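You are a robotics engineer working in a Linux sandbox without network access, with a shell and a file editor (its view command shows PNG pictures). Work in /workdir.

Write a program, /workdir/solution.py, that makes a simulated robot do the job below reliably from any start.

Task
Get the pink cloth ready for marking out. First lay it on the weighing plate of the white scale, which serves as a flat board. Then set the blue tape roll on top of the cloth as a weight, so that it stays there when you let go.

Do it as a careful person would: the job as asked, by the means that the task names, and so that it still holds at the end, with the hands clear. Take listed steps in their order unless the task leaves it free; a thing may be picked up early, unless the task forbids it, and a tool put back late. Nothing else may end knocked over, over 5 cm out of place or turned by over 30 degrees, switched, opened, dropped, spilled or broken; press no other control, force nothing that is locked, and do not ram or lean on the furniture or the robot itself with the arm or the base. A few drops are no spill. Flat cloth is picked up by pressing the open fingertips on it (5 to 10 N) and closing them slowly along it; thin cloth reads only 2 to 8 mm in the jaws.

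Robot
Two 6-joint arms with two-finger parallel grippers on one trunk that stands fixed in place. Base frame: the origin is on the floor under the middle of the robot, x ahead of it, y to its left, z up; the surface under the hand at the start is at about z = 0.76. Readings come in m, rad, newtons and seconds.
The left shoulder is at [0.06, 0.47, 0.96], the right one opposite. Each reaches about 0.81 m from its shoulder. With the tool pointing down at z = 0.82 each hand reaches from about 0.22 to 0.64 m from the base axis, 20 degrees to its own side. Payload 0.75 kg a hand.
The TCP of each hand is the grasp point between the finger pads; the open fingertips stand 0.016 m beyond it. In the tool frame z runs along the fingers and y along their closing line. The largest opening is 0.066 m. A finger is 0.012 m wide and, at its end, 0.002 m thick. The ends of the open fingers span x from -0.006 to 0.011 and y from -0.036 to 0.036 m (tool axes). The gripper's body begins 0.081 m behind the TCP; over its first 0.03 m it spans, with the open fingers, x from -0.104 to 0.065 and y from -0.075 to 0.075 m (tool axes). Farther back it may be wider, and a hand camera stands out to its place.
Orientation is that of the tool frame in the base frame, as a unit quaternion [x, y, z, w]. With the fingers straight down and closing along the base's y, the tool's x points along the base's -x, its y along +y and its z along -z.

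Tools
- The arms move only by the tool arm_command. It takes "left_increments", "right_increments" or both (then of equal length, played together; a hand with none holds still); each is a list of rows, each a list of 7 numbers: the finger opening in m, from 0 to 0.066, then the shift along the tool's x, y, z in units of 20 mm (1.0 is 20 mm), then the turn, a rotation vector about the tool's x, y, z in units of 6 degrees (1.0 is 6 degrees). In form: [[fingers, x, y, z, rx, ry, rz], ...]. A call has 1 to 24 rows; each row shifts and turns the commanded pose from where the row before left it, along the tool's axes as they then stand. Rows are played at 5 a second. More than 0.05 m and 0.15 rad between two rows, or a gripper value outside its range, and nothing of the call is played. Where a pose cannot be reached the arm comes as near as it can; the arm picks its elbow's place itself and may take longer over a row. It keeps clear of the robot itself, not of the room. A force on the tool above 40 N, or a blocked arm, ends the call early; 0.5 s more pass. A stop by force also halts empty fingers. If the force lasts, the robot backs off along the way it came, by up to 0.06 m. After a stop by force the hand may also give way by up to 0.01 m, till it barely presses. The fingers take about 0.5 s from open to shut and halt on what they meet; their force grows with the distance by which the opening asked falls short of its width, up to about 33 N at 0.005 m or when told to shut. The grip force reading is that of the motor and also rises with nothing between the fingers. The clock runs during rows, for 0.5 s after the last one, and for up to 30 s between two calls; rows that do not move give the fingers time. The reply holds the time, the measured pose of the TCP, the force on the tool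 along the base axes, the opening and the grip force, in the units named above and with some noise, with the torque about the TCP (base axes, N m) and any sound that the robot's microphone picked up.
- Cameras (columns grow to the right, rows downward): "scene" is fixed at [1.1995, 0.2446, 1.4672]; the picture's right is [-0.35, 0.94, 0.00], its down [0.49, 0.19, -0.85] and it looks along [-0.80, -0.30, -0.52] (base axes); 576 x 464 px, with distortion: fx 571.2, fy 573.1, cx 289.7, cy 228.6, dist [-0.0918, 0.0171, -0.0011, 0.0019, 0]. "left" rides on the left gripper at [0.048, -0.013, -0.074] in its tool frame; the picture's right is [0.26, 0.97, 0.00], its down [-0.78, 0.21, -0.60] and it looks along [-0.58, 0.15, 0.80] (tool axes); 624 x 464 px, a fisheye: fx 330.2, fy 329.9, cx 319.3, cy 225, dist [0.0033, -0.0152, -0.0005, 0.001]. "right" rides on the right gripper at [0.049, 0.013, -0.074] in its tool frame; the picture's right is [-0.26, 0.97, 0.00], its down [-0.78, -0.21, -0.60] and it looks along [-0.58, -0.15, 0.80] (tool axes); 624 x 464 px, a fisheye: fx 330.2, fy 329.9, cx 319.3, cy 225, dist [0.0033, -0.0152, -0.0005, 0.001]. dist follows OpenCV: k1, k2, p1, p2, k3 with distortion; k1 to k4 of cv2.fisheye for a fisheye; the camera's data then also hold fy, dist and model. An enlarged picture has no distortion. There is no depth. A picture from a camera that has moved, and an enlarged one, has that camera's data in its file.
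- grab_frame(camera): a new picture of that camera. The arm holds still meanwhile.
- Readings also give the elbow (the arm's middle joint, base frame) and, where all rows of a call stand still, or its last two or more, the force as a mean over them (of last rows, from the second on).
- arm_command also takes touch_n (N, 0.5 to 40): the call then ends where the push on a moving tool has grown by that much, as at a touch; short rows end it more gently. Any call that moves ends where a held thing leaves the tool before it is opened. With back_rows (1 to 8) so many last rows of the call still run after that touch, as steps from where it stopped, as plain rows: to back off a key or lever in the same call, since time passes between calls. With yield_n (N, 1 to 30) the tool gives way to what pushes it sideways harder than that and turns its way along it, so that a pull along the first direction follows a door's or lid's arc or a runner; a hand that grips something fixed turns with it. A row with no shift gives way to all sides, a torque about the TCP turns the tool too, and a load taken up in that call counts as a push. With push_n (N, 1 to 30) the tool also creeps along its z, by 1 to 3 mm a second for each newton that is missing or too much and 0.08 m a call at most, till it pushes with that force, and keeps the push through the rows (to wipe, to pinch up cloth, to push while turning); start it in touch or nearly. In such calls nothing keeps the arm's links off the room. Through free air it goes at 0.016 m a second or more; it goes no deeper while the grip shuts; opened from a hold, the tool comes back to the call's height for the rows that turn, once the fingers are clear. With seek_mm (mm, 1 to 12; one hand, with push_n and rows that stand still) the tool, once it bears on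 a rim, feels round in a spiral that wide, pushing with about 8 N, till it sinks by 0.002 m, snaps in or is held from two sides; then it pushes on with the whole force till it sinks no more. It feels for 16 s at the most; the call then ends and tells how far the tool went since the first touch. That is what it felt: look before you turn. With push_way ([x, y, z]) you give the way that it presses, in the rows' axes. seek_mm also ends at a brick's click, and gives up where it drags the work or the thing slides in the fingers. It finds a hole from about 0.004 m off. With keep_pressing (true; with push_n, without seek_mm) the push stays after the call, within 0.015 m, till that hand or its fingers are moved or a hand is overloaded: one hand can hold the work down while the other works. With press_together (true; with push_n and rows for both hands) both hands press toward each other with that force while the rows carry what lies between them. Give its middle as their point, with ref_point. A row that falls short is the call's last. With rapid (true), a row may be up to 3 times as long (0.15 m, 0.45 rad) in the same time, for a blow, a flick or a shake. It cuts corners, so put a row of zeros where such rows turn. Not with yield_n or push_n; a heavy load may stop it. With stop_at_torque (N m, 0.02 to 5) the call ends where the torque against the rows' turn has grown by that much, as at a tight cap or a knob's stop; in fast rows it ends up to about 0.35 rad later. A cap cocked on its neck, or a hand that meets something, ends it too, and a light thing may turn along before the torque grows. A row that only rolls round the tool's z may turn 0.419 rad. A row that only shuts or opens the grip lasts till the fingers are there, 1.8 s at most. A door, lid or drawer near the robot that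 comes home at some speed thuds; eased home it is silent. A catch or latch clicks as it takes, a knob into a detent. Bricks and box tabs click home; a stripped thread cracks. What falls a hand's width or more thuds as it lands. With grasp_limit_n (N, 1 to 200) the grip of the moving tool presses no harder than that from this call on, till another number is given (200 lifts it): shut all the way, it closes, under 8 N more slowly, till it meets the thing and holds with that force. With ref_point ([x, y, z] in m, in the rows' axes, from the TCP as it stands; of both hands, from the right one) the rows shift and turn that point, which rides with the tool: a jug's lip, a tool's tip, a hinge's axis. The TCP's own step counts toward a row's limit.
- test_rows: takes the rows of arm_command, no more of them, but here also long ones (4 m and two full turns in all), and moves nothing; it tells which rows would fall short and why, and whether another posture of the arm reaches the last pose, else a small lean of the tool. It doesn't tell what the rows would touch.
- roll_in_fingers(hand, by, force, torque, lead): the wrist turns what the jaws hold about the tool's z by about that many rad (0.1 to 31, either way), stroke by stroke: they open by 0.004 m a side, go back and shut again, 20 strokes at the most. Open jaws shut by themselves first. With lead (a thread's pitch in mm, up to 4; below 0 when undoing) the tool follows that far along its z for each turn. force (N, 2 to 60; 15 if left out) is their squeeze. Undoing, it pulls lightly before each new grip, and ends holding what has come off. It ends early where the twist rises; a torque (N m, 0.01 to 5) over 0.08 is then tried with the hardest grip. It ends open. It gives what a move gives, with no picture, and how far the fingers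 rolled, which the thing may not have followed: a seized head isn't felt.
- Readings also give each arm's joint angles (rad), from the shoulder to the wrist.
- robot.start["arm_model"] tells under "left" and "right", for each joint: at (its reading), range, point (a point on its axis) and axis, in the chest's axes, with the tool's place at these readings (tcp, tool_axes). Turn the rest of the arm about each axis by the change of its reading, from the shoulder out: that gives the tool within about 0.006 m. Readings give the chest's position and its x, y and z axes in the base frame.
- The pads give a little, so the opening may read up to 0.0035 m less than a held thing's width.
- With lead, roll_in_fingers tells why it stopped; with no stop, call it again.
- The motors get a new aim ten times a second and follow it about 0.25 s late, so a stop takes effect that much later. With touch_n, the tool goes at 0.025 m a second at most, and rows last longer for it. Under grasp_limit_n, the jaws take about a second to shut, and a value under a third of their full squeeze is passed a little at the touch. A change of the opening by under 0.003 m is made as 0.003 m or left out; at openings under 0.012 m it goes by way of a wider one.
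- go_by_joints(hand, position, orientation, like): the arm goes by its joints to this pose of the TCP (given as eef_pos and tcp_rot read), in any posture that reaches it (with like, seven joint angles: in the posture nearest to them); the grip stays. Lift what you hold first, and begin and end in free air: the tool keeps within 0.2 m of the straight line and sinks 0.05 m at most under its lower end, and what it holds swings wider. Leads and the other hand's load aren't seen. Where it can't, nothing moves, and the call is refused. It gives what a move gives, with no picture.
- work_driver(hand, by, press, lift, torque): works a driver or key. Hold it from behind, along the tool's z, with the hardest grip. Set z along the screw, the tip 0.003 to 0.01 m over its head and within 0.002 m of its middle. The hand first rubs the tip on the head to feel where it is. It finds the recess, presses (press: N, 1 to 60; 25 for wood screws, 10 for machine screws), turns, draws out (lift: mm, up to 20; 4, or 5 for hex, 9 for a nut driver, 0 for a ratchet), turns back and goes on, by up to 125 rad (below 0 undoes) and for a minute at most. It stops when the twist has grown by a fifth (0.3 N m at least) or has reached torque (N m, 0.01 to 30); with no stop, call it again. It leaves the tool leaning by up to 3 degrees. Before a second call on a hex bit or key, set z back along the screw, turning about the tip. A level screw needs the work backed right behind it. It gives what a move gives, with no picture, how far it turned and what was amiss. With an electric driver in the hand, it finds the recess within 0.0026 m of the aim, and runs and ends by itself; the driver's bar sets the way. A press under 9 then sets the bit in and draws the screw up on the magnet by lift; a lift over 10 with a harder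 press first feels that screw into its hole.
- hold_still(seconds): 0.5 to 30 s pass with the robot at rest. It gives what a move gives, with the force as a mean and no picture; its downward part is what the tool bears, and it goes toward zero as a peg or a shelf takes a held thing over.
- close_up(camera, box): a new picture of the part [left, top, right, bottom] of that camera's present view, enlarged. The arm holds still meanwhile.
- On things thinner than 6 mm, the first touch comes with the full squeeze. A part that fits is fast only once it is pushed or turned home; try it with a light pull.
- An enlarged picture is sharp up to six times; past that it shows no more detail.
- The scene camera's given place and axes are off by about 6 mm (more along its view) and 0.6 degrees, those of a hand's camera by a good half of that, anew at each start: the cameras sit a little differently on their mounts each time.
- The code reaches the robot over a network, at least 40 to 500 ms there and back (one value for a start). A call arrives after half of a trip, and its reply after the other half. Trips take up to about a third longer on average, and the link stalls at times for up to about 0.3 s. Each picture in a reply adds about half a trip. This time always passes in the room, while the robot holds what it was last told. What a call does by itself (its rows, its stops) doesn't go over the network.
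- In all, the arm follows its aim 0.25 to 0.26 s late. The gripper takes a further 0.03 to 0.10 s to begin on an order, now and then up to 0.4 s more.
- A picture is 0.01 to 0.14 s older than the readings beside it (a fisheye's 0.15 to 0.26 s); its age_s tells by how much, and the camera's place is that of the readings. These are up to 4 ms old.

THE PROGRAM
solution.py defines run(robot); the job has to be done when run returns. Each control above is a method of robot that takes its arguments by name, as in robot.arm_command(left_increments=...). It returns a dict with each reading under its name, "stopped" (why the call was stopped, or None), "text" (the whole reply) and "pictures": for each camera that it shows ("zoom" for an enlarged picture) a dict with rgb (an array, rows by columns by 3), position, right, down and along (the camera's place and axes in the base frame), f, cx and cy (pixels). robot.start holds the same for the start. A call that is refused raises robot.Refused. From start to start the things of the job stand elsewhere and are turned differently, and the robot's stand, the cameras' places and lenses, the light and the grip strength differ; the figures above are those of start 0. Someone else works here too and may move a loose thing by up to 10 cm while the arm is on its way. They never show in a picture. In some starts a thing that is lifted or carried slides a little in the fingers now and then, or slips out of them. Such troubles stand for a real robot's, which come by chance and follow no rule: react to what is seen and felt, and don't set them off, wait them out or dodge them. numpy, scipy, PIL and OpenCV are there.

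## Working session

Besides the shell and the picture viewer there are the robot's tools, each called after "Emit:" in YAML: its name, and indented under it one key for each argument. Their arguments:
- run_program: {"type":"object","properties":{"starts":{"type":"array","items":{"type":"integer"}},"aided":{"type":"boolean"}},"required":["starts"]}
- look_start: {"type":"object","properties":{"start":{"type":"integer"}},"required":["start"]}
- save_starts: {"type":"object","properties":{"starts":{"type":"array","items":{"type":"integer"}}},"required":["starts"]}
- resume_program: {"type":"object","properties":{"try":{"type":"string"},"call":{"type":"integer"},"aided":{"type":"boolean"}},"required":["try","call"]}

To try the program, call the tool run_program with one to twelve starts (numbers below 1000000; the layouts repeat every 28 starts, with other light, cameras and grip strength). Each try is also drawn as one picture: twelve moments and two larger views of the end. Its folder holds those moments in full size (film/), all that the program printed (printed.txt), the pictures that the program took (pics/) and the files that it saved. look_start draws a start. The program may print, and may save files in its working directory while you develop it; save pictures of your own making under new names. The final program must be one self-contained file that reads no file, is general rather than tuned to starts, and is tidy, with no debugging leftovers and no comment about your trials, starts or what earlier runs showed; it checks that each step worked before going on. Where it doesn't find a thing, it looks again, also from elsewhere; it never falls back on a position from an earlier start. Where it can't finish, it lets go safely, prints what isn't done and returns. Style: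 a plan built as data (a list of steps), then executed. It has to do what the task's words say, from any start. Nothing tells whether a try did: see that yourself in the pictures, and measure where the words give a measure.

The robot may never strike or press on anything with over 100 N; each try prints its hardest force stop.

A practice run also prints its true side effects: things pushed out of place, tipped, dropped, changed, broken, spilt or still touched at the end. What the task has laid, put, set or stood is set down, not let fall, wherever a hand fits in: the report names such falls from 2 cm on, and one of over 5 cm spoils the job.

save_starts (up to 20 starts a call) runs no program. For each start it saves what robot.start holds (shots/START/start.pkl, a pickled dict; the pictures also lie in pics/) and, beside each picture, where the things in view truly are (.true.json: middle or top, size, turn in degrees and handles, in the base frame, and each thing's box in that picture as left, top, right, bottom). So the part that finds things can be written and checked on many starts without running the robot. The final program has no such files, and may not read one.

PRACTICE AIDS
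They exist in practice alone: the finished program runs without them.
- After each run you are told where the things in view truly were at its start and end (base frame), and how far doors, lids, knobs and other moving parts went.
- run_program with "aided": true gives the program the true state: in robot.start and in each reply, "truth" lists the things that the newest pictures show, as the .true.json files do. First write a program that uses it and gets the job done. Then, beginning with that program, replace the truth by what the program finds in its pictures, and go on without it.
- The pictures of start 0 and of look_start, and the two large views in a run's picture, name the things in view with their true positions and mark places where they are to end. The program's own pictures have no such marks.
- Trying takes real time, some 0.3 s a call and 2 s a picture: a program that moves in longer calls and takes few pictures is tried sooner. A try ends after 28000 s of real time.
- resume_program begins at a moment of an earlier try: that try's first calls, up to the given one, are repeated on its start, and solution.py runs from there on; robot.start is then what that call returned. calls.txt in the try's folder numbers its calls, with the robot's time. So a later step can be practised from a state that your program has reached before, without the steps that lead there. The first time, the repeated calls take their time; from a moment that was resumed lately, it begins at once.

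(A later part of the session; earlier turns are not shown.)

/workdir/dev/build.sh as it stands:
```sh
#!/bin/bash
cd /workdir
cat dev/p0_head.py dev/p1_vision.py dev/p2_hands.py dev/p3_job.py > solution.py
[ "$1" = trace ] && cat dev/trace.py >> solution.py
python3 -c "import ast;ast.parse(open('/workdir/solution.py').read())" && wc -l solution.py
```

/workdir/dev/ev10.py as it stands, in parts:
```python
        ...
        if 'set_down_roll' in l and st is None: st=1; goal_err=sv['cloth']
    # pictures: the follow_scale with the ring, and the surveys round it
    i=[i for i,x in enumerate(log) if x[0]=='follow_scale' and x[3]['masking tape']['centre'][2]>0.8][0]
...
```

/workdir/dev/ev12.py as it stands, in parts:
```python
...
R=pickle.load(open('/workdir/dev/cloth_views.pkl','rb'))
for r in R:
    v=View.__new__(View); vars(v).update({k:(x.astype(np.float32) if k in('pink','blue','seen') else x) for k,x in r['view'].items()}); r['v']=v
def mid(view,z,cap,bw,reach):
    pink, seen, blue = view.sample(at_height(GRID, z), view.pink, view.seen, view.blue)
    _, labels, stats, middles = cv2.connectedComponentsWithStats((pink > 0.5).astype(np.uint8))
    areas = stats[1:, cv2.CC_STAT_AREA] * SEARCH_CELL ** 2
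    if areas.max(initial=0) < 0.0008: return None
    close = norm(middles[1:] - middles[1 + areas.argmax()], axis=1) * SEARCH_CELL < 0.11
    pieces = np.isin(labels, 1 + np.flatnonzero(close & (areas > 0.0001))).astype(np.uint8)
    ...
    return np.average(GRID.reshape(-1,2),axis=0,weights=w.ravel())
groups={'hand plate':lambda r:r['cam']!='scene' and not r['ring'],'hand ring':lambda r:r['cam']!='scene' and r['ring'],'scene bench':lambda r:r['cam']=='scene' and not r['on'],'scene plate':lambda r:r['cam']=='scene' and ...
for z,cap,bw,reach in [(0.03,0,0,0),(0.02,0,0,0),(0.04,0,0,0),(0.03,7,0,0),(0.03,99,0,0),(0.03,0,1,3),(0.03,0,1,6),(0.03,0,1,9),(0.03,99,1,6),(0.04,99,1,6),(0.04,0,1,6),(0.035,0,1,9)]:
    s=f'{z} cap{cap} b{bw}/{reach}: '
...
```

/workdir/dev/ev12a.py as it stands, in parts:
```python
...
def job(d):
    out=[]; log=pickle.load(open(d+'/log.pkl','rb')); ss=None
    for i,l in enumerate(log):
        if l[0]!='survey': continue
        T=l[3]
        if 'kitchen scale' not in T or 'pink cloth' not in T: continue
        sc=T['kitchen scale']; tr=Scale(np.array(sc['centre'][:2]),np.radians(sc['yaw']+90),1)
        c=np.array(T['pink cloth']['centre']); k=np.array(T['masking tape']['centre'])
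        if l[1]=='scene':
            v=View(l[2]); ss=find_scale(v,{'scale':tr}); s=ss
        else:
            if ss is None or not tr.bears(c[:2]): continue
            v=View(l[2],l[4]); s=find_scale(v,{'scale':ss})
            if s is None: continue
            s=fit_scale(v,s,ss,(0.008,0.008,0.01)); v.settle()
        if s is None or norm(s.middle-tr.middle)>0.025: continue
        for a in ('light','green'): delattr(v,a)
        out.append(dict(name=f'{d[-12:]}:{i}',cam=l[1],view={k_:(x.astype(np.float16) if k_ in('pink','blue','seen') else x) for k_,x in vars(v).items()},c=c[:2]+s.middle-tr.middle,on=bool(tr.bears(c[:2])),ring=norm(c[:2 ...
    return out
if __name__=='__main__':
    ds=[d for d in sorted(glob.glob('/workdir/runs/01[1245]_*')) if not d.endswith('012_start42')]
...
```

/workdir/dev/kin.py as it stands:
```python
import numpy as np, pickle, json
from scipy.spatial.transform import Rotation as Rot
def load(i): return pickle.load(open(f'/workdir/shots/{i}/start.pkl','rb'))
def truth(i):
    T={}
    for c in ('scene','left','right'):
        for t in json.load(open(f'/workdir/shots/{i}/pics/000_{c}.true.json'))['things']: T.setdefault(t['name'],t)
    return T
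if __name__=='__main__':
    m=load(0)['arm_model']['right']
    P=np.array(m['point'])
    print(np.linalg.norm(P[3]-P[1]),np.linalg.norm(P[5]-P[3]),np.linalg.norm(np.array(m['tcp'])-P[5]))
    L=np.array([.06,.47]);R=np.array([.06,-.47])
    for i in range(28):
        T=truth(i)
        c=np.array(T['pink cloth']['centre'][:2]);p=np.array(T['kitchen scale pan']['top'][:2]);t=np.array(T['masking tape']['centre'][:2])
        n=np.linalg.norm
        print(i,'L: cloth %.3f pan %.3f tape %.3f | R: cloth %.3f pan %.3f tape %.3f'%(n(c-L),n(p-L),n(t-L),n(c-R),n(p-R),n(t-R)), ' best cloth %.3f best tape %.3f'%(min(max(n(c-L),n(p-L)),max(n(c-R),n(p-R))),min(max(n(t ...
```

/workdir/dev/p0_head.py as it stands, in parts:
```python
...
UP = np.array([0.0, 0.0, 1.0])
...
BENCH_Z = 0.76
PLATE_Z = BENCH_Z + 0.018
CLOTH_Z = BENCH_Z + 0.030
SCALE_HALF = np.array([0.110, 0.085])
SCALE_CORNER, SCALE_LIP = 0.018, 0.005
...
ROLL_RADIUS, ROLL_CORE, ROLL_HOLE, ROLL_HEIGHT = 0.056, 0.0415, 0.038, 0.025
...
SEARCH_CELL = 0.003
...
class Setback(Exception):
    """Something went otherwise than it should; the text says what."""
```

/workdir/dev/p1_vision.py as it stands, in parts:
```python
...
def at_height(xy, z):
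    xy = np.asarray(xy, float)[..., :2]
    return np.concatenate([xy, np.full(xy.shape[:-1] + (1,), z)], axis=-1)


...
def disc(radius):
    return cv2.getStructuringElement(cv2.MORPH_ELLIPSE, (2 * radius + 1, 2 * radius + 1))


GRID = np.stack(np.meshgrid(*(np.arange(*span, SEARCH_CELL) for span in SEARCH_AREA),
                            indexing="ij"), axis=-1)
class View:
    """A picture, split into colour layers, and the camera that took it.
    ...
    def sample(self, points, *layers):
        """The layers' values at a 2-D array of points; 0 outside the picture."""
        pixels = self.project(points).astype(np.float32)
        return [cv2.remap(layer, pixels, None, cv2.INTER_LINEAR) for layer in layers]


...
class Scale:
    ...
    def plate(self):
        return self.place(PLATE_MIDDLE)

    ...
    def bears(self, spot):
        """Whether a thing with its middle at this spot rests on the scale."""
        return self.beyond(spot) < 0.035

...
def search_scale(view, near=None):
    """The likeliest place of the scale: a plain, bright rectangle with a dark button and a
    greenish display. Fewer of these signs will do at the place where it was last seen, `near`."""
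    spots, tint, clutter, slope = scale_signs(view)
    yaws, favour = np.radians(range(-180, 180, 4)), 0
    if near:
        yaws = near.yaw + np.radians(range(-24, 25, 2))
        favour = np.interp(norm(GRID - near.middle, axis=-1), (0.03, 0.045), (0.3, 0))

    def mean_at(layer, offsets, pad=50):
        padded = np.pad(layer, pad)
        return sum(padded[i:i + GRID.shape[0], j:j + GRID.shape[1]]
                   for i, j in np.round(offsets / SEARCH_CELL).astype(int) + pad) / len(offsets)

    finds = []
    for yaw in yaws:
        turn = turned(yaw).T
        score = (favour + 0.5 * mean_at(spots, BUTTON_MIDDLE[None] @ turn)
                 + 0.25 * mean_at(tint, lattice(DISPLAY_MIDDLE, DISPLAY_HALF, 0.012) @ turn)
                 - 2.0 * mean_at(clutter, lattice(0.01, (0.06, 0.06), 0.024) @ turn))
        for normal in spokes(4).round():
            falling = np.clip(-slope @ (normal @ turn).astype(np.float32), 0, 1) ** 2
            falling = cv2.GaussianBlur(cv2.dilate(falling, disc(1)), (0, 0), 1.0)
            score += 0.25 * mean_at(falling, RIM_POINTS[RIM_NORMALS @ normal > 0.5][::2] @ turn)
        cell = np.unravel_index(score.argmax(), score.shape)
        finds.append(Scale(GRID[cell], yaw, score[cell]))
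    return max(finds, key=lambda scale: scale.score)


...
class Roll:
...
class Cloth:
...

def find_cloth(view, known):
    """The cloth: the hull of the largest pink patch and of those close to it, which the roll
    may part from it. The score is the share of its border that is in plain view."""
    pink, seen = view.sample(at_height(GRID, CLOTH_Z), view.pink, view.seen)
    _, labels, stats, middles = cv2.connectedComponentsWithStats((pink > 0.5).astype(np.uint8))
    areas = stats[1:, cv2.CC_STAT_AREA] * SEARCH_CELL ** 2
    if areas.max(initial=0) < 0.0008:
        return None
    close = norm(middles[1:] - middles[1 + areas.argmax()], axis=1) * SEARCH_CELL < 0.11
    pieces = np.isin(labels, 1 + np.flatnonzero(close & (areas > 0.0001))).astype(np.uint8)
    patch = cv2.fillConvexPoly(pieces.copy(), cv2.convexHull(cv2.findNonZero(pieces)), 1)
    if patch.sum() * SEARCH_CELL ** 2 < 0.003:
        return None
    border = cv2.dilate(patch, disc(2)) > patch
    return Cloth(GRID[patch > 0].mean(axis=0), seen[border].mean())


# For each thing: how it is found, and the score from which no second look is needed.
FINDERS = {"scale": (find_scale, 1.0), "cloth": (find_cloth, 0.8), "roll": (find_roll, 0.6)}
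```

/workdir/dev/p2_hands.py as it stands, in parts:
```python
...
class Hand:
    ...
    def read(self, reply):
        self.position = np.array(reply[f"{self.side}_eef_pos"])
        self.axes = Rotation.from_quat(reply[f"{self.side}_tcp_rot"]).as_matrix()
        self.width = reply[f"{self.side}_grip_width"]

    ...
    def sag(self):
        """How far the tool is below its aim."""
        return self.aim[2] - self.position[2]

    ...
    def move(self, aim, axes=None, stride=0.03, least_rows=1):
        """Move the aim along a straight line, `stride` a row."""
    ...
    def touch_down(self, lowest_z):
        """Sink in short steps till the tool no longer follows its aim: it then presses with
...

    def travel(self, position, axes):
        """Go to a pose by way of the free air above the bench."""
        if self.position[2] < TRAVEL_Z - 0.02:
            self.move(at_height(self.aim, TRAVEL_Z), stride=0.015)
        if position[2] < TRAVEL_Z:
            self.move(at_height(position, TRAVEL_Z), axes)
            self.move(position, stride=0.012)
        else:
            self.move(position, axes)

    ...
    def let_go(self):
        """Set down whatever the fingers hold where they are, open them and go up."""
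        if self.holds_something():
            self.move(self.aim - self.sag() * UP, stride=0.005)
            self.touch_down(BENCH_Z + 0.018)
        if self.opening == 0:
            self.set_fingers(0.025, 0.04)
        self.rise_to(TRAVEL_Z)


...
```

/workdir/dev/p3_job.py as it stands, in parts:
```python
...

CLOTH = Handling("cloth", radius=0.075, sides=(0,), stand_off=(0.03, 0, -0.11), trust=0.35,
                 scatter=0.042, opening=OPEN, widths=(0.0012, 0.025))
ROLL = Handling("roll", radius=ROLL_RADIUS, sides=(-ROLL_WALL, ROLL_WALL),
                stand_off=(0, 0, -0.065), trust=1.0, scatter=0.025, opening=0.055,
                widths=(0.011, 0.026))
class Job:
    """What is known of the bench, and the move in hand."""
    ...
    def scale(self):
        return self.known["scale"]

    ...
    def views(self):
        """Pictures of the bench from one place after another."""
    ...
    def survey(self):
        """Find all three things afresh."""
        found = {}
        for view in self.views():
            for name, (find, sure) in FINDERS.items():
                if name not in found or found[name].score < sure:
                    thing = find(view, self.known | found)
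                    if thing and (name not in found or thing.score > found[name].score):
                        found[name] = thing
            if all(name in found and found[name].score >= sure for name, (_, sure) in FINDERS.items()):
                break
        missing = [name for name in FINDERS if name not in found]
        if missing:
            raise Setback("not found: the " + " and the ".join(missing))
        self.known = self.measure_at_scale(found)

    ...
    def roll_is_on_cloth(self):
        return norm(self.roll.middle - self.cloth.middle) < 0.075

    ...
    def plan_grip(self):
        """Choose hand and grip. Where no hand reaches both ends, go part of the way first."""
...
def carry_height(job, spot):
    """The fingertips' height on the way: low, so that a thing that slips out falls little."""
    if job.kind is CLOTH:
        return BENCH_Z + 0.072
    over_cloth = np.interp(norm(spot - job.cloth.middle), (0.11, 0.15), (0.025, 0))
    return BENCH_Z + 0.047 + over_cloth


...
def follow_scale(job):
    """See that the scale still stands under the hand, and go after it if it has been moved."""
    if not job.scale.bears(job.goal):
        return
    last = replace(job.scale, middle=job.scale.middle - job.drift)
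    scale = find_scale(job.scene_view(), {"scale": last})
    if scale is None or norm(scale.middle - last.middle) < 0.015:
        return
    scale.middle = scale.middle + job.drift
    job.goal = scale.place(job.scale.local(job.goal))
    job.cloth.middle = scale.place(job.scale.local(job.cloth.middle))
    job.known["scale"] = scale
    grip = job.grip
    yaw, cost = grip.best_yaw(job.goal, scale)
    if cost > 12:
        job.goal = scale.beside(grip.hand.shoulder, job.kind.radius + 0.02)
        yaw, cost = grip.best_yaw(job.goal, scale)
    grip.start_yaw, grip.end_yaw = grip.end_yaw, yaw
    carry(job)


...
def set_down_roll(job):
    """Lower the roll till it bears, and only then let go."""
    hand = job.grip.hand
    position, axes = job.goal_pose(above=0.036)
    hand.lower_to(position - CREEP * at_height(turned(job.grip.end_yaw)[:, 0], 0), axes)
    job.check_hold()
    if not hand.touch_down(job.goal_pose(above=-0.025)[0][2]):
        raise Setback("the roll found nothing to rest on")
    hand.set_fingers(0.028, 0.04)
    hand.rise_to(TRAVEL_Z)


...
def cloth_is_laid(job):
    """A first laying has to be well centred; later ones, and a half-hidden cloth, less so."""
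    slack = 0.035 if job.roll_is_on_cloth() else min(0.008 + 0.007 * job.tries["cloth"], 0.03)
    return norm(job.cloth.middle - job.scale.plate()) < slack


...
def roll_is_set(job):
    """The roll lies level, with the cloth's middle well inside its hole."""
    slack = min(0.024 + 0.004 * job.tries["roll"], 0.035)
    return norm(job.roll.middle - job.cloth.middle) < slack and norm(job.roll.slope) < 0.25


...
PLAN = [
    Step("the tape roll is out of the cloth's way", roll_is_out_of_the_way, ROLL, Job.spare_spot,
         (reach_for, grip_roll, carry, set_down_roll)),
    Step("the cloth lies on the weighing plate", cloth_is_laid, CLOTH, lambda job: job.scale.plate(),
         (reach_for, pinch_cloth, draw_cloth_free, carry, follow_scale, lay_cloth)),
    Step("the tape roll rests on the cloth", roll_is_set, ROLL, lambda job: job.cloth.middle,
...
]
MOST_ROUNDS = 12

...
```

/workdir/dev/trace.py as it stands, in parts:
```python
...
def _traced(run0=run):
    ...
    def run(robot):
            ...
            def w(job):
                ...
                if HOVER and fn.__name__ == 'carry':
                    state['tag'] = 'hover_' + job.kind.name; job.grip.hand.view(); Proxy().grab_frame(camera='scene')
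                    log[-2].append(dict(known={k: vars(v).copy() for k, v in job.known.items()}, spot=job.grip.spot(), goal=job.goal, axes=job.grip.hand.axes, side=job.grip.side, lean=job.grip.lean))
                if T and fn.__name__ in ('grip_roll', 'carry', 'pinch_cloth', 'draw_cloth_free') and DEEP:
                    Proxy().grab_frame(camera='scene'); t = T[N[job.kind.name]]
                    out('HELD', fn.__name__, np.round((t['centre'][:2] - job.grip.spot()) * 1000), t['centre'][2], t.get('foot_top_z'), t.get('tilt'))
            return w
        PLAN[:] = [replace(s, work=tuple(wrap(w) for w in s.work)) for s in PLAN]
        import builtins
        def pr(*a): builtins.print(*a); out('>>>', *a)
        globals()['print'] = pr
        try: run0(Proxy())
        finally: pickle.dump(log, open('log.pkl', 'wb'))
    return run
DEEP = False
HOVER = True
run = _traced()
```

```bash
cd /workdir && python3 - <<'E'
s=open('dev/ev12.py').read()
s=s.replace("groups={","""for r in R:
    c=find_cloth(r['v'],{}); r['ok']=c is not None and c.score>=0.8
last={}
for r in R:
    if r['cam']=='scene': key=r['name']
    else: last[key]=r
R=[r for r in R if r['ok'] and (r['cam']=='scene' or any(r is x for x in last.values()))]
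groups={""")
s=s.replace("[(0.03,0,0,0),(0.02,0,0,0),(0.04,0,0,0),(0.03,7,0,0),(0.03,99,0,0),(0.03,0,1,3),(0.03,0,1,6),(0.03,0,1,9),(0.03,99,1,6),(0.04,99,1,6),(0.04,0,1,6),(0.035,0,1,9)]","[(0.018,0,0,0),(0.022,0,0,0),(0.03,0,0,0),(0.036,0,0,0),(0.03,0,1,6),(0.03,0,1,9),(0.036,0,1,6),(0.036,0,1,9),(0.036,0,1,12)]")
s+="""
for r in R:
    if groups['hand ring'](r): print(r['name'],r['cam'],'true ring-cloth',(r['k']-r['c'])*1000,'err',(mid(r['v'],BENCH_Z+.03,0,0,0)-r['c'])*1000,(mid(r['v'],BENCH_Z+.036,0,1,9)-r['c'])*1000)
"""
open('dev/ev12.py','w').write(s)
E
python3 dev/ev12.py
```

```text
0.018 cap0 b0/0: | hand plate [ 8.2 -3.6] rms 10.2 max 20 | hand ring [2.2 0.7] rms 10.8 max 20 | scene bench [-2.8  0.3] rms 5.6 max 12 | scene plate [1.3 0.3] rms 10.8 max 23 | scene ring [0.3 0.2] rms 13.4 max 30 
0.022 cap0 b0/0: | hand plate [ 6.8 -2.5] rms 8.6 max 18 | hand ring [1.1 1.6] rms 10.7 max 21 | scene bench [-1.7  1.1] rms 5.3 max 11 | scene plate [ 2.7 -0.2] rms 8.6 max 17 | scene ring [2.  0.1] rms 13.6 max 32 
0.03 cap0 b0/0: | hand plate [ 4.2 -0.5] rms 6.2 max 14 | hand ring [-1.4  3.5] rms 11.1 max 22 | scene bench [0.6 2.9] rms 9.6 max 19 | scene plate [ 5.3 -1. ] rms 7.4 max 18 | scene ring [ 5.5 -0.9] rms 17.2 max 35 
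0.036 cap0 b0/0: | hand plate [2.2 1. ] rms 5.1 max 11 | hand ring [-3.1  5. ] rms 12.1 max 23 | scene bench [2.3 4.3] rms 14.2 max 25 | scene plate [ 7.5 -1.7] rms 10.2 max 23 | scene ring [ 8.1 -1.4] rms 20.7 max 40 
0.03 cap0 b1/6: | hand plate [ 4.2 -0.5] rms 6.2 max 14 | hand ring [1.7 1.3] rms 7.8 max 14 | scene bench [-0.5  2.6] rms 8.8 max 17 | scene plate [ 5.3 -1. ] rms 7.4 max 18 | scene ring [ 5.7 -1.7] rms 13.5 max 29 
0.03 cap0 b1/9: | hand plate [ 4.2 -0.5] rms 6.2 max 14 | hand ring [ 4.3 -0.3] rms 9.1 max 21 | scene bench [-3.5  1.6] rms 9.6 max 18 | scene plate [ 5.3 -1. ] rms 7.4 max 18 | scene ring [ 5.1 -2. ] rms 11.0 max 22 
0.036 cap0 b1/6: | hand plate [2.2 1. ] rms 5.1 max 11 | hand ring [0.1 2.7] rms 8.3 max 15 | scene bench [1.2 3.9] rms 13.3 max 23 | scene plate [ 7.5 -1.7] rms 10.2 max 23 | scene ring [ 8.3 -2.2] rms 17.3 max 34 
0.036 cap0 b1/9: | hand plate [2.2 1. ] rms 5.1 max 11 | hand ring [2.5 1. ] rms 8.7 max 20 | scene bench [-2.1  2.9] rms 12.9 max 24 | scene plate [ 7.5 -1.7] rms 10.2 max 23 | scene ring [ 7.9 -2.5] rms 14.1 max 27 
0.036 cap0 b1/12: | hand plate [2.2 1. ] rms 5.1 max 11 | hand ring [3.2 0.3] rms 9.7 max 23 | scene bench [-6.3  1.8] rms 14.6 max 30 | scene plate [ 7.5 -1.8] rms 10.2 max 23 | scene ring [ 7.3 -2.4] rms 12.9 max 24 
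s/011_start0:9 left true ring-cloth [-5. -3.] err [ 0.7 22.2] [-4.2  7.9]
/011_start13:9 left true ring-cloth [12. -7.] err [-4.6 10.4] [3.6 3.1]
/011_start16:14 left true ring-cloth [-2.  9.] err [-8.5  0.2] [-2.2  5.3]
s/011_start2:9 left true ring-cloth [16.  0.] err [-12.1  11.5] [2.1 7.6]
s/011_start4:9 right true ring-cloth [10. 16.] err [ -4.5 -13.9] [ 3.1 -2.7]
s/011_start5:10 left true ring-cloth [22.  5.] err [-5.1  5.4] [5.5 8. ]
s/011_start9:9 left true ring-cloth [-5. 34.] err [ 0.8 -5.1] [ 1.3 11.5]
s/011_start9:13 left true ring-cloth [ 16. -11.] err [-6.   8.4] [4.4 2.3]
/012_start23:9 left true ring-cloth [ 8. -7.] err [-11.1   5.6] [ 0.8 -1. ]
/012_start29:9 left true ring-cloth [22.  2.] err [-2.5 -0.7] [8.2 1. ]
/012_start29:13 left true ring-cloth [ 18. -14.] err [-0.8  7.7] [ 6.6 -0.7]
/012_start31:12 left true ring-cloth [22. -3.] err [ 5.  -5.7] [ 9.7 -0.9]
/012_start31:16 left true ring-cloth [ -1. -23.] err [-9.8 11. ] [-6.4 -2.5]
/012_start31:20 left true ring-cloth [ -8. -28.] err [ 8.4 -0.1] [ 3.5 -9.5]
/012_start31:22 left true ring-cloth [ -8. -28.] err [ 8.3 -0.3] [ 3.1 -9.4]
/012_start34:29 left true ring-cloth [-29.  -5.] err [1.  0.5] [-10.   -2.9]
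/012_start34:38 left true ring-cloth [-41.  -9.] err [ 0.3 -0.6] [-10.9   0.7]
/012_start34:47 left true ring-cloth [-42.  -5.] err [ 3.2 -4. ] [-9.2 -1.6]
/012_start34:51 left true ring-cloth [-39.  -7.] err [ 5.8 -4.4] [-8.2 -5.8]
/012_start34:55 left true ring-cloth [-21.  -5.] err [-7.4 -6.3] [-13.8  -6.3]
/012_start35:9 left true ring-cloth [13.  6.] err [ 5.7 -2.1] [8.2 2.2]
/012_start36:13 left true ring-cloth [  3. -20.] err [-4.5 13.6] [-3.4 -2.2]
/012_start38:19 left true ring-cloth [ 16. -14.] err [-5.2  7.7] [4.5 0.9]
/012_start39:12 left true ring-cloth [5. 8.] err [0.9 6.2] [2.5 6.2]
/012_start43:12 left true ring-cloth [11. -4.] err [8.8 4.5] [7.8 3.3]
/012_start45:17 left true ring-cloth [ 0. 13.] err [11.   5.2] [ 4.8 10.7]
/012_start45:21 left true ring-cloth [26. -5.] err [-0.5 -2.5] [16.5 -3.3]
/012_start46:9 left true ring-cloth [15.  5.] err [ 7.7 -0.1] [10.   4.8]
/014_start19:9 left true ring-cloth [ 4. -1.] err [-12.4   8.9] [-1.3  6. ]
/014_start20:18 left true ring-cloth [ 14. -15.] err [-11.6  15.6] [-1.4  1. ]
/014_start21:9 left true ring-cloth [ 23. -11.] err [-8.1  9.5] [5.4 1.8]
/014_start21:13 left true ring-cloth [23. -1.] err [ 6.  -4.9] [10.4 -0.4]
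/014_start22:9 left true ring-cloth [0. 8.] err [4.6 3.6] [3.1 5. ]
/014_start24:12 left true ring-cloth [ 0. -7.] err [ 3.9 15.3] [1.7 0.5]
/014_start25:10 left true ring-cloth [ 7. -5.] err [-5.8 12.2] [-0.4  4.9]
/014_start26:9 left true ring-cloth [10.  8.] err [-16.   11.2] [-1.2 10.5]
/014_start31:9 left true ring-cloth [16. -7.] err [-10.3  11. ] [2.3 4.4]
/014_start31:13 left true ring-cloth [-1.  5.] err [ 7.2 -2.4] [ 5.8 -0.2]
/014_start34:12 left true ring-cloth [ 11. -11.] err [6.6 0.2] [ 6.8 -3.6]
/014_start42:17 left true ring-cloth [ 6. -1.] err [ 2.5 -4.4] [ 4.8 -0.7]
/014_start45:9 left true ring-cloth [-4.  8.] err [-3.2 21. ] [-2.1  9.1]
/014_start55:9 left true ring-cloth [7. 6.] err [  0.5 -14.6] [5.6 1. ]
015_start101:13 left true ring-cloth [4. 3.] err [-12.   10.6] [-0.8  7.6]
015_start105:28 left true ring-cloth [21. -2.] err [3.7 3.7] [11.1  1.2]
015_start109:16 left true ring-cloth [15. -7.] err [-7.4  6.5] [3.3 0.6]
015_start110:23 left true ring-cloth [25. -9.] err [  5.4 -10.7] [11.8 -7.9]
015_start111:13 left true ring-cloth [1. 6.] err [ 4.3 -0.2] [3.3 2.1]
015_start114:22 left true ring-cloth [15.  0.] err [-3.1  4.8] [5.7 3. ]
015_start115:13 left true ring-cloth [14. -2.] err [ 2.9 -5.5] [ 7.  -1.2]
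015_start117:67 left true ring-cloth [  9. -49.] err [-6.8 -3.4] [ -1.  -20.4]
015_start118:13 left true ring-cloth [ 18. -10.] err [-3.1  8.3] [7.7 1.1]
015_start119:19 left true ring-cloth [11. -5.] err [-6.6 10.4] [ 5.5 -0.1]
```

```bash
cd /workdir && cat > dev/ev13.py <<'E'
import glob,pickle,numpy as np,sys
exec(''.join(open(f'/workdir/dev/{p}.py').read() for p in ('p0_head','p1_vision')))
np.set_printoptions(precision=1,suppress=True,linewidth=200)
E={z:[] for z in (0.018,0.024,0.03)}; S=[]
for d in sorted(glob.glob('/workdir/runs/01[1245]_*')):
    log=pickle.load(open(d+'/log.pkl','rb'))
    l=[l for l in log if l[0]=='reach_for'][0]
    v=View(l[2],l[4]); c=np.array(l[3]['pink cloth']['centre'][:2]); h=c-[0.06,0.47 if l[1]=='left' else -0.47]; h/=norm(h)
    for z in E:
        CLOTH_Z=BENCH_Z+z; x=find_cloth(v,{})
        if x: e=(x.middle-c)*1000; E[z].append([e@h,np.cross(h,e)*(1 if l[1]=='left' else -1),x.score])
for z,e in E.items(): e=np.array(e); print(z,len(e),e.mean(0),e.std(0),abs(e).max(0))
E
python3 dev/ev13.py 2>&1 | grep -v Warn
```

```text
  if x: e=(x.middle-c)*1000; E[z].append([e@h,np.cross(h,e)*(1 if l[1]=='left' else -1),x.score])
0.018 42 [5.2 5.8 0.9] [9.5 5.6 0.1] [24.8 16.5  1. ]
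0.024 42 [-1.7  4.9  0.9] [9.2 5.4 0.1] [21.5 14.7  1. ]
0.03 42 [-8.7  4.1  0.9] [9.1 5.2 0.1] [29.4 13.6  1. ]
```

```bash
cd /workdir && cat > dev/ev14.py <<'E'
import glob,pickle,numpy as np,sys
from multiprocessing import Pool
src=''.join(open(f'/workdir/dev/{p}.py').read() for p in ('p0_head','p1_vision'))
exec(src.replace("        cell = np.unravel_index(score.argmax(), score.shape)\n        finds.append(Scale","        score = score + MASK\n        cell = np.unravel_index(score.argmax(), score.shape)\n        finds.append(Scale"))
def job(d):
    global MASK
    out=[]
    for i,l in enumerate(pickle.load(open(d+'/log.pkl','rb'))):
        if l[0]!='follow_scale' or len(out)>=3: continue
        sc=l[3]['kitchen scale']; m=np.array(sc['centre'][:2]); far=Scale(m+5,np.radians(sc['yaw']+90),1); v=View(l[2]); dist=norm(GRID-m,axis=-1)
        r=[]
        for mask in (dist<0.022,(dist>0.022)&(dist<0.045),dist>0.045):
            MASK=np.where(mask,0,-9.); s=search_scale(v,far); r.append(round(float(s.score),2))
        out.append((d[-12:],i,*r))
    return out
if __name__=='__main__':
    with Pool(2) as p: R=sum(p.map(job,sorted(glob.glob('/workdir/runs/01[1245]_*'))),[])
    a=np.array([r[2:] for r in R]); print(len(a),'true percentiles',np.percentile(a[:,0],[0,10,25,50,75]),'mid',np.sort(a[:,1])[-8:],'far',np.sort(a[:,2])[-8:])
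    for r in R:
        if max(r[3:])>r[2]: print(r)
E
time python3 dev/ev14.py
```

```text
99 true percentiles [0.19  0.578 0.74  1.05  1.23 ] mid [0.98 0.98 1.06 1.07 1.08 1.21 1.21 1.27] far [0.79 0.79 0.8  0.8  0.81 0.82 0.82 0.82]
('/011_start13', 3, 0.73, 0.44, 0.78)
('s/011_start2', 3, 0.19, 0.45, 0.69)
('s/011_start2', 7, 0.42, 0.47, 0.67)
('/012_start29', 7, 0.55, 0.3, 0.67)
('/012_start36', 3, 0.57, 0.37, 0.74)
('/012_start36', 11, 0.64, 0.46, 0.74)
('/012_start38', 3, 0.58, 0.38, 0.59)
('/012_start38', 12, 0.49, 0.36, 0.71)
('/012_start42', 15, 0.46, 0.36, 0.82)
('/012_start42', 24, 0.46, 0.35, 0.75)
('/012_start42', 33, 0.45, 0.34, 0.82)
('/014_start24', 3, 0.64, 0.39, 0.66)
('/014_start42', 4, 0.5, 0.59, 0.82)
('/014_start55', 7, 0.75, 0.77, 0.49)
('015_start114', 20, 0.57, 0.58, 0.63)
('015_start117', 11, 0.76, 0.82, 0.71)
('015_start117', 17, 0.68, 0.84, 0.72)
real	1m16.453s
user	2m14.268s
sys	0m0.849s
```

```bash
cd /workdir && cat dev/ev3.py; python3 - <<'E'
import pickle,glob,numpy as np
np.set_printoptions(precision=3,suppress=True)
for d in sorted(glob.glob('runs/01[1245]_*')):
    L=pickle.load(open(d+'/log.pkl','rb')); p=None; out=[]
    for l in L:
        k=np.array(l[3]['masking tape']['centre'])
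        if k[2]>0.775: continue
        if p is not None and np.linalg.norm(k-p)>0.03: out.append((l[0],p[:2],k[:2]))
        p=k
    if out: print(d[5:],out)
E
```

```text
import sys,time,pickle,types; sys.path.insert(0,'/workdir/dev')
exec(''.join(open(f'/workdir/dev/{n}.py').read() for n in ('p0_head','p1_vision','p2_hands')))
from kin import truth,load
np.set_printoptions(precision=3,suppress=True,linewidth=200)
for i in range(28):
    s=load(i); T=truth(i); r=types.SimpleNamespace(start=s); H=[Hand(r,'left'),Hand(r,'right')]
    sc=Scale(np.array(T['kitchen scale']['centre'][:2]),0,1); out=f'{i:2d}'
    for n,sides in (('pink cloth',(0,)),('masking tape',(-.047,.047))):
        t0=time.time(); a=np.array(T[n]['centre'][:2]); g=choose_grip(H,sides,a,sc.plate(),sc)
        st=[]
        for sp,y in ((a,g.start_yaw),(sc.plate(),g.end_yaw)):
            p,A=g.pose(sp,BENCH_Z,y); hull=p+GRIPPER_HULL@A.T
            st+=[norm(p-.2*A[:,2]-g.hand.shoulder),np.maximum(hull[:,0]-DECK_X,hull[:,2]-DECK_Z).min()]
        out+=f' | {g.hand.side:5s} lean {np.degrees(g.lean):2.0f} side {g.side:+.2f} yaw {np.degrees(g.start_yaw):+4.0f} {np.degrees(g.end_yaw):+4.0f} cost {g.cost:4.1f} {np.array(st)}'
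    print(out)
print(time.time()-t0)
011_start0 [('follow_scale', array([ 0.329, -0.172]), array([ 0.318, -0.144]))]
011_start5 [('reach_for', array([ 0.257, -0.111]), array([ 0.321, -0.119]))]
012_start31 [('survey', array([ 0.288, -0.056]), array([ 0.358, -0.074]))]
012_start43 [('survey', array([0.311, 0.01 ]), array([ 0.346, -0.03 ]))]
012_start45 [('survey', array([ 0.293, -0.131]), array([ 0.268, -0.177]))]
014_start20 [('survey', array([ 0.25 , -0.118]), array([ 0.275, -0.176]))]
014_start24 [('survey', array([ 0.296, -0.213]), array([ 0.371, -0.179]))]
014_start25 [('reach_for', array([ 0.326, -0.153]), array([ 0.322, -0.218]))]
015_start105 [('survey', array([ 0.338, -0.046]), array([ 0.385, -0.096])), ('survey', array([ 0.377, -0.087]), array([ 0.39 , -0.016]))]
015_start109 [('survey', array([ 0.326, -0.153]), array([ 0.344, -0.219]))]
015_start117 [('survey', array([ 0.257, -0.111]), array([ 0.326, -0.095]))]
```

```bash
cd /workdir && python3 - <<'E'
import re
def sub(path, a, b):
    s=open(path).read(); assert s.count(a)==1,(path,a,s.count(a)); open(path,'w').write(s.replace(a,b))
sub('dev/p0_head.py',"CLOTH_Z = BENCH_Z + 0.030\n","CLOTH_HEIGHT = 0.020  # at which the heaped cloth shows its outline\n")
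s=open('dev/p1_vision.py').read()
a=s.index('def find_cloth'); b=s.index('# For each thing: how it is found')
s=s[:a]+'''def outline_cloth(view, level):
    """The hull of the largest pink patch and of those close to it, which the roll may part from
    it or hide a little of. The score is the share of its border that is in plain view."""
    pink, blue, seen = view.sample(at_height(GRID, level + CLOTH_HEIGHT),
                                   view.pink, view.blue, view.seen)
    _, labels, stats, middles = cv2.connectedComponentsWithStats((pink > 0.5).astype(np.uint8))
    areas = stats[1:, cv2.CC_STAT_AREA] * SEARCH_CELL ** 2
    if areas.max(initial=0) < 0.0008:
        return None
    close = norm(middles[1:] - middles[1 + areas.argmax()], axis=1) * SEARCH_CELL < 0.11
    pieces = np.isin(labels, 1 + np.flatnonzero(close & (areas > 0.0001))).astype(np.uint8)
    pieces |= cv2.dilate(pieces, disc(6)) & (blue > 0.5)
    patch = cv2.fillConvexPoly(pieces.copy(), cv2.convexHull(cv2.findNonZero(pieces)), 1)
    if patch.sum() * SEARCH_CELL ** 2 < 0.003:
        return None
    border = cv2.dilate(patch, disc(2)) > patch
    return Cloth(GRID[patch > 0].mean(axis=0), seen[border].mean())


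def find_cloth(view, known):
    """The cloth, on the scale or on the bench; None if it is not in view."""
    cloth = outline_cloth(view, PLATE_Z)
    if cloth and "scale" in known and known["scale"].bears(cloth.middle):
        return cloth
    return outline_cloth(view, BENCH_Z)


'''+s[b:]
open('dev/p1_vision.py','w').write(s)

sub('dev/p3_job.py','''        found = {}
        for view in self.views():
            for name, (find, sure) in FINDERS.items():
                if name not in found or found[name].score < sure:
                    thing = find(view, self.known | found)
                    if thing and (name not in found or thing.score > found[name].score):
                        found[name] = thing
            if all(name in found and found[name].score >= sure for name, (_, sure) in FINDERS.items()):
                break
''','''        found, doubtful = {}, dict(FINDERS)
        for view in self.views():
            for name, (find, sure) in list(doubtful.items()):
                thing = find(view, self.known | found)
                if thing and (name not in found or thing.score > found[name].score):
                    found[name] = thing
                if thing and thing.score >= sure:
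                    del doubtful[name]
            if not doubtful:
                break
''')
sub('dev/p3_job.py',"(0.11, 0.15), (0.025, 0))","(0.115, 0.155), (0.036, 0))")
sub('dev/p3_job.py','''    """See that the scale still stands under the hand, and go after it if it has been moved."""''','''    """See that the scale still stands under the hand, and go after it if it has been moved.
    The hand hides much of it, so only a clear sight of it well away from its place counts."""''')
sub('dev/p3_job.py',"if scale is None or norm(scale.middle - last.middle) < 0.015:","if scale is None or scale.score < 1 or norm(scale.middle - last.middle) < 0.05:")
sub('dev/p3_job.py','''        raise Setback("the roll found nothing to rest on")
''','''        raise Setback("the roll found nothing to rest on")
    hand.ease_off()
''')
sub('dev/p3_job.py','''    """A first laying has to be well centred; later ones, and a half-hidden cloth, less so."""
    slack = 0.035 if job.roll_is_on_cloth() else min(0.008 + 0.007 * job.tries["cloth"], 0.03)
    return norm(job.cloth.middle - job.scale.plate()) < slack
''','''    """The cloth lies about the plate's middle. The roll's weight may spread it to one side."""
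    slack = 0.018 + 0.007 * job.tries["cloth"] + 0.013 * job.roll_is_on_cloth()
    return norm(job.cloth.middle - job.scale.plate()) < min(slack, 0.045)
''')
sub('dev/p3_job.py',"min(0.024 + 0.004 * job.tries[\"roll\"], 0.035)","min(0.022 + 0.005 * job.tries[\"roll\"], ROLL_HOLE)")
sub('dev/p3_job.py','"""The roll lies level, with the cloth\'s middle well inside its hole."""','"""The roll lies level, with the cloth\'s middle inside its hole."""')
sub('dev/p3_job.py',"MOST_ROUNDS = 12","MOST_ROUNDS = 16")
sub('dev/p3_job.py',"trust=0.35","trust=0.3")
sub('dev/p2_hands.py','''    def travel(self, position, axes):''','''    def ease_off(self):
        """Bring the aim to the tool's height: it stays where it is, and no longer presses."""
        self.move(self.aim - self.sag() * UP, stride=0.005)

    def travel(self, position, axes):''')
sub('dev/p2_hands.py','''            self.move(self.aim - self.sag() * UP, stride=0.005)
            self.touch_down(BENCH_Z + 0.018)
''','''            self.ease_off()
            self.touch_down(BENCH_Z + 0.018)
            self.ease_off()
''')
E
cat > dev/ev15.py <<'E'
import sys,types,pickle; sys.path.insert(0,'/workdir/dev')
exec(''.join(open(f'/workdir/dev/{n}.py').read() for n in ('p0_head','p1_vision','p2_hands','p3_job')))
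from kin import load
r=types.SimpleNamespace(start=load(0))
for sm in ((0.313,0.19),(0.40,0.206),(0.329,0.04),(0.40,0.024)):
    print('scale',sm)
    for x in (0.245,0.27,0.31,0.35,0.40,0.45):
        out=f'x={x:.3f} '
        for dy in (-0.15,-0.19,-0.23,-0.28,-0.33,-0.38):
            job=Job(r); sc=Scale(np.array(sm),0,1)
            job.known=dict(scale=sc,cloth=Cloth(sc.plate(),1),roll=Roll(np.array([x,sm[1]+dy]),0.785,np.zeros(2),1)); job.kind=ROLL; job.goal=sc.plate()
            try: job.plan_grip(); ok=''
            except Setback: ok='!'
            out+=f" {job.grip.hand.side[0]}{job.grip.cost:5.1f}{'R' if norm(job.goal-sc.plate())>.01 else ' '}{ok:1s}"
        print(out)
E
time python3 dev/ev15.py
```

```text
scale (0.313, 0.19)
x=0.245  l  0.4   l  0.4   l  0.6   l  1.7   l  4.0   r  0.3R 
x=0.270  l  0.1   l  0.1   l  0.4   l  1.4   l  3.3   l  8.8  
x=0.310  l  0.0   l  0.0   l  0.2   l  1.1   l  3.0   r  0.0R 
x=0.350  l  0.0   l  0.1   l  0.5   l  1.7   l  3.8   r  0.1R 
x=0.400  l  0.1   l  0.4   l  1.1   l  2.7   l  5.5   r  0.1R 
x=0.450  l  0.4   l  1.1   l  2.1   l  4.2   r  0.4R  r  0.2R 
scale (0.4, 0.206)
x=0.245  l  0.5   l  0.6   l  0.5   l  1.5   l  3.2   l  7.2  
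x=0.270  l  0.1   l  0.1   l  0.2   l  1.0   l  2.6   l  5.5  
x=0.310  l  0.0   l  0.1   l  0.1   l  0.7   l  2.3   l  5.1  
x=0.350  l  0.0   l  0.0   l  0.3   l  1.2   l  3.0   r  0.1R 
x=0.400  l  0.1   l  0.2   l  0.7   l  2.1   l  4.3   r  0.2R 
x=0.450  l  0.3   l  0.7   l  1.6   l  3.4   r  0.2R  r  0.2R 
scale (0.329, 0.04)
x=0.245  r  0.9   r  0.9   r  0.9   r  1.0   r  1.0   r  1.1  
x=0.270  r  0.6   r  0.7   r  0.7   r  0.7   r  0.7   r  0.8  
x=0.310  r  0.5   r  0.5   r  0.5   r  0.5   r  0.6   r  0.6  
x=0.350  r  0.6   r  0.6   r  0.6   r  0.6   r  0.6   r  0.7  
x=0.400  r  0.6   r  0.6   r  0.7   r  0.7   r  0.8   r  0.8  
x=0.450  r  0.6   r  0.7   r  0.7   r  0.8   r  0.8   r  0.9  
scale (0.4, 0.024)
x=0.245  r  1.5   r  1.5   r  1.6   r  1.6   r  1.7   r  1.8  
x=0.270  r  1.3   r  1.3   r  1.3   r  1.3   r  1.4   r  1.5  
x=0.310  r  1.1   r  1.0   r  1.0   r  1.0   r  1.0   r  1.1  
x=0.350  r  1.0   r  1.0   r  1.1   r  1.1   r  1.1   r  1.2  
x=0.400  r  1.1   r  1.1   r  1.2   r  1.2   r  1.2   r  1.3  
x=0.450  r  1.1   r  1.2   r  1.2   r  1.3   r  1.3   r  1.4  
real	0m29.386s
user	0m29.467s
sys	0m0.084s
```

```bash
cd /workdir && python3 - <<'E'
s=open('dev/trace.py').read()
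s=s.replace("HOVER = True","HOVER = False")
s=s.replace("""        import builtins
""","""        mode = MODES.get(tuple(np.round(T['masking tape']['centre'][:2], 2))) if T else None
        out('MODE', mode); cnt = Counter()
        if mode == 'aside':
            laid0 = cloth_is_laid
            def laid(job):
                if job.tries['roll'] and job.tries['cloth'] < 2: return False
                return laid0(job)
            globals()['cloth_is_laid'] = laid; PLAN[1] = replace(PLAN[1], holds=laid)
        if mode == 'moved':
            def shifted(w):
                def f(job):
                    w(job); cnt[job.kind.name] += 1
                    if cnt[job.kind.name] == 1:
                        d = np.array([0.0, 0.07]) if job.kind is CLOTH else np.array([0.06, 0.02])
                        job.scale.middle = job.scale.middle + d; job.goal = job.goal + d
                        if job.kind is ROLL: job.cloth.middle = job.cloth.middle + d
                return f
            PLAN[1:] = [replace(s, work=(shifted(s.work[0]),) + s.work[1:]) for s in PLAN[1:]]
        if mode == 'letgo':
            hold0 = Job.check_hold
            def hold(job):
                hold0(job)
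                if state['tag'] == 'carry':
                    cnt[job.kind.name] += 1
                    if cnt[job.kind.name] == 3: raise Setback('test')
            Job.check_hold = hold
        if mode == 'parking':
            scene0 = Job.scene_view
            def scene(job):
                v = scene0(job); cnt['s'] += 1
                if cnt['s'] <= 3 or cnt['s'] == 5: v.pink = v.blue = v.seen = v.pink * 0
                return v
            Job.scene_view = scene
        if mode == 'relay':
            grip0 = choose_grip
            def cg(hands, sides, start, end, scale):
                g = grip0(hands, sides, start, end, scale)
                if norm(end - scale.plate()) < 0.03 and norm(start - end) > 0.205 and __import__('sys')._getframe(1).f_code.co_name == 'plan_grip': g.cost += 9
                return g
            globals()['choose_grip'] = cg
        import builtins
""")
s=s.replace("DEEP = False","""DEEP = False
MODES = {(0.34, -0.05): 'aside', (0.26, -0.11): 'aside', (0.33, -0.15): 'moved', (0.32, -0.01): 'moved', (0.29, -0.06): 'letgo', (0.3, -0.21): 'parking', (0.32, -0.18): 'relay', (0.26, -0.12): 'relay', (0.26, -0.13): 'relay'}""")
open('dev/trace.py','w').write(s)
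E
dev/build.sh trace
```

```text
1082 solution.py
```

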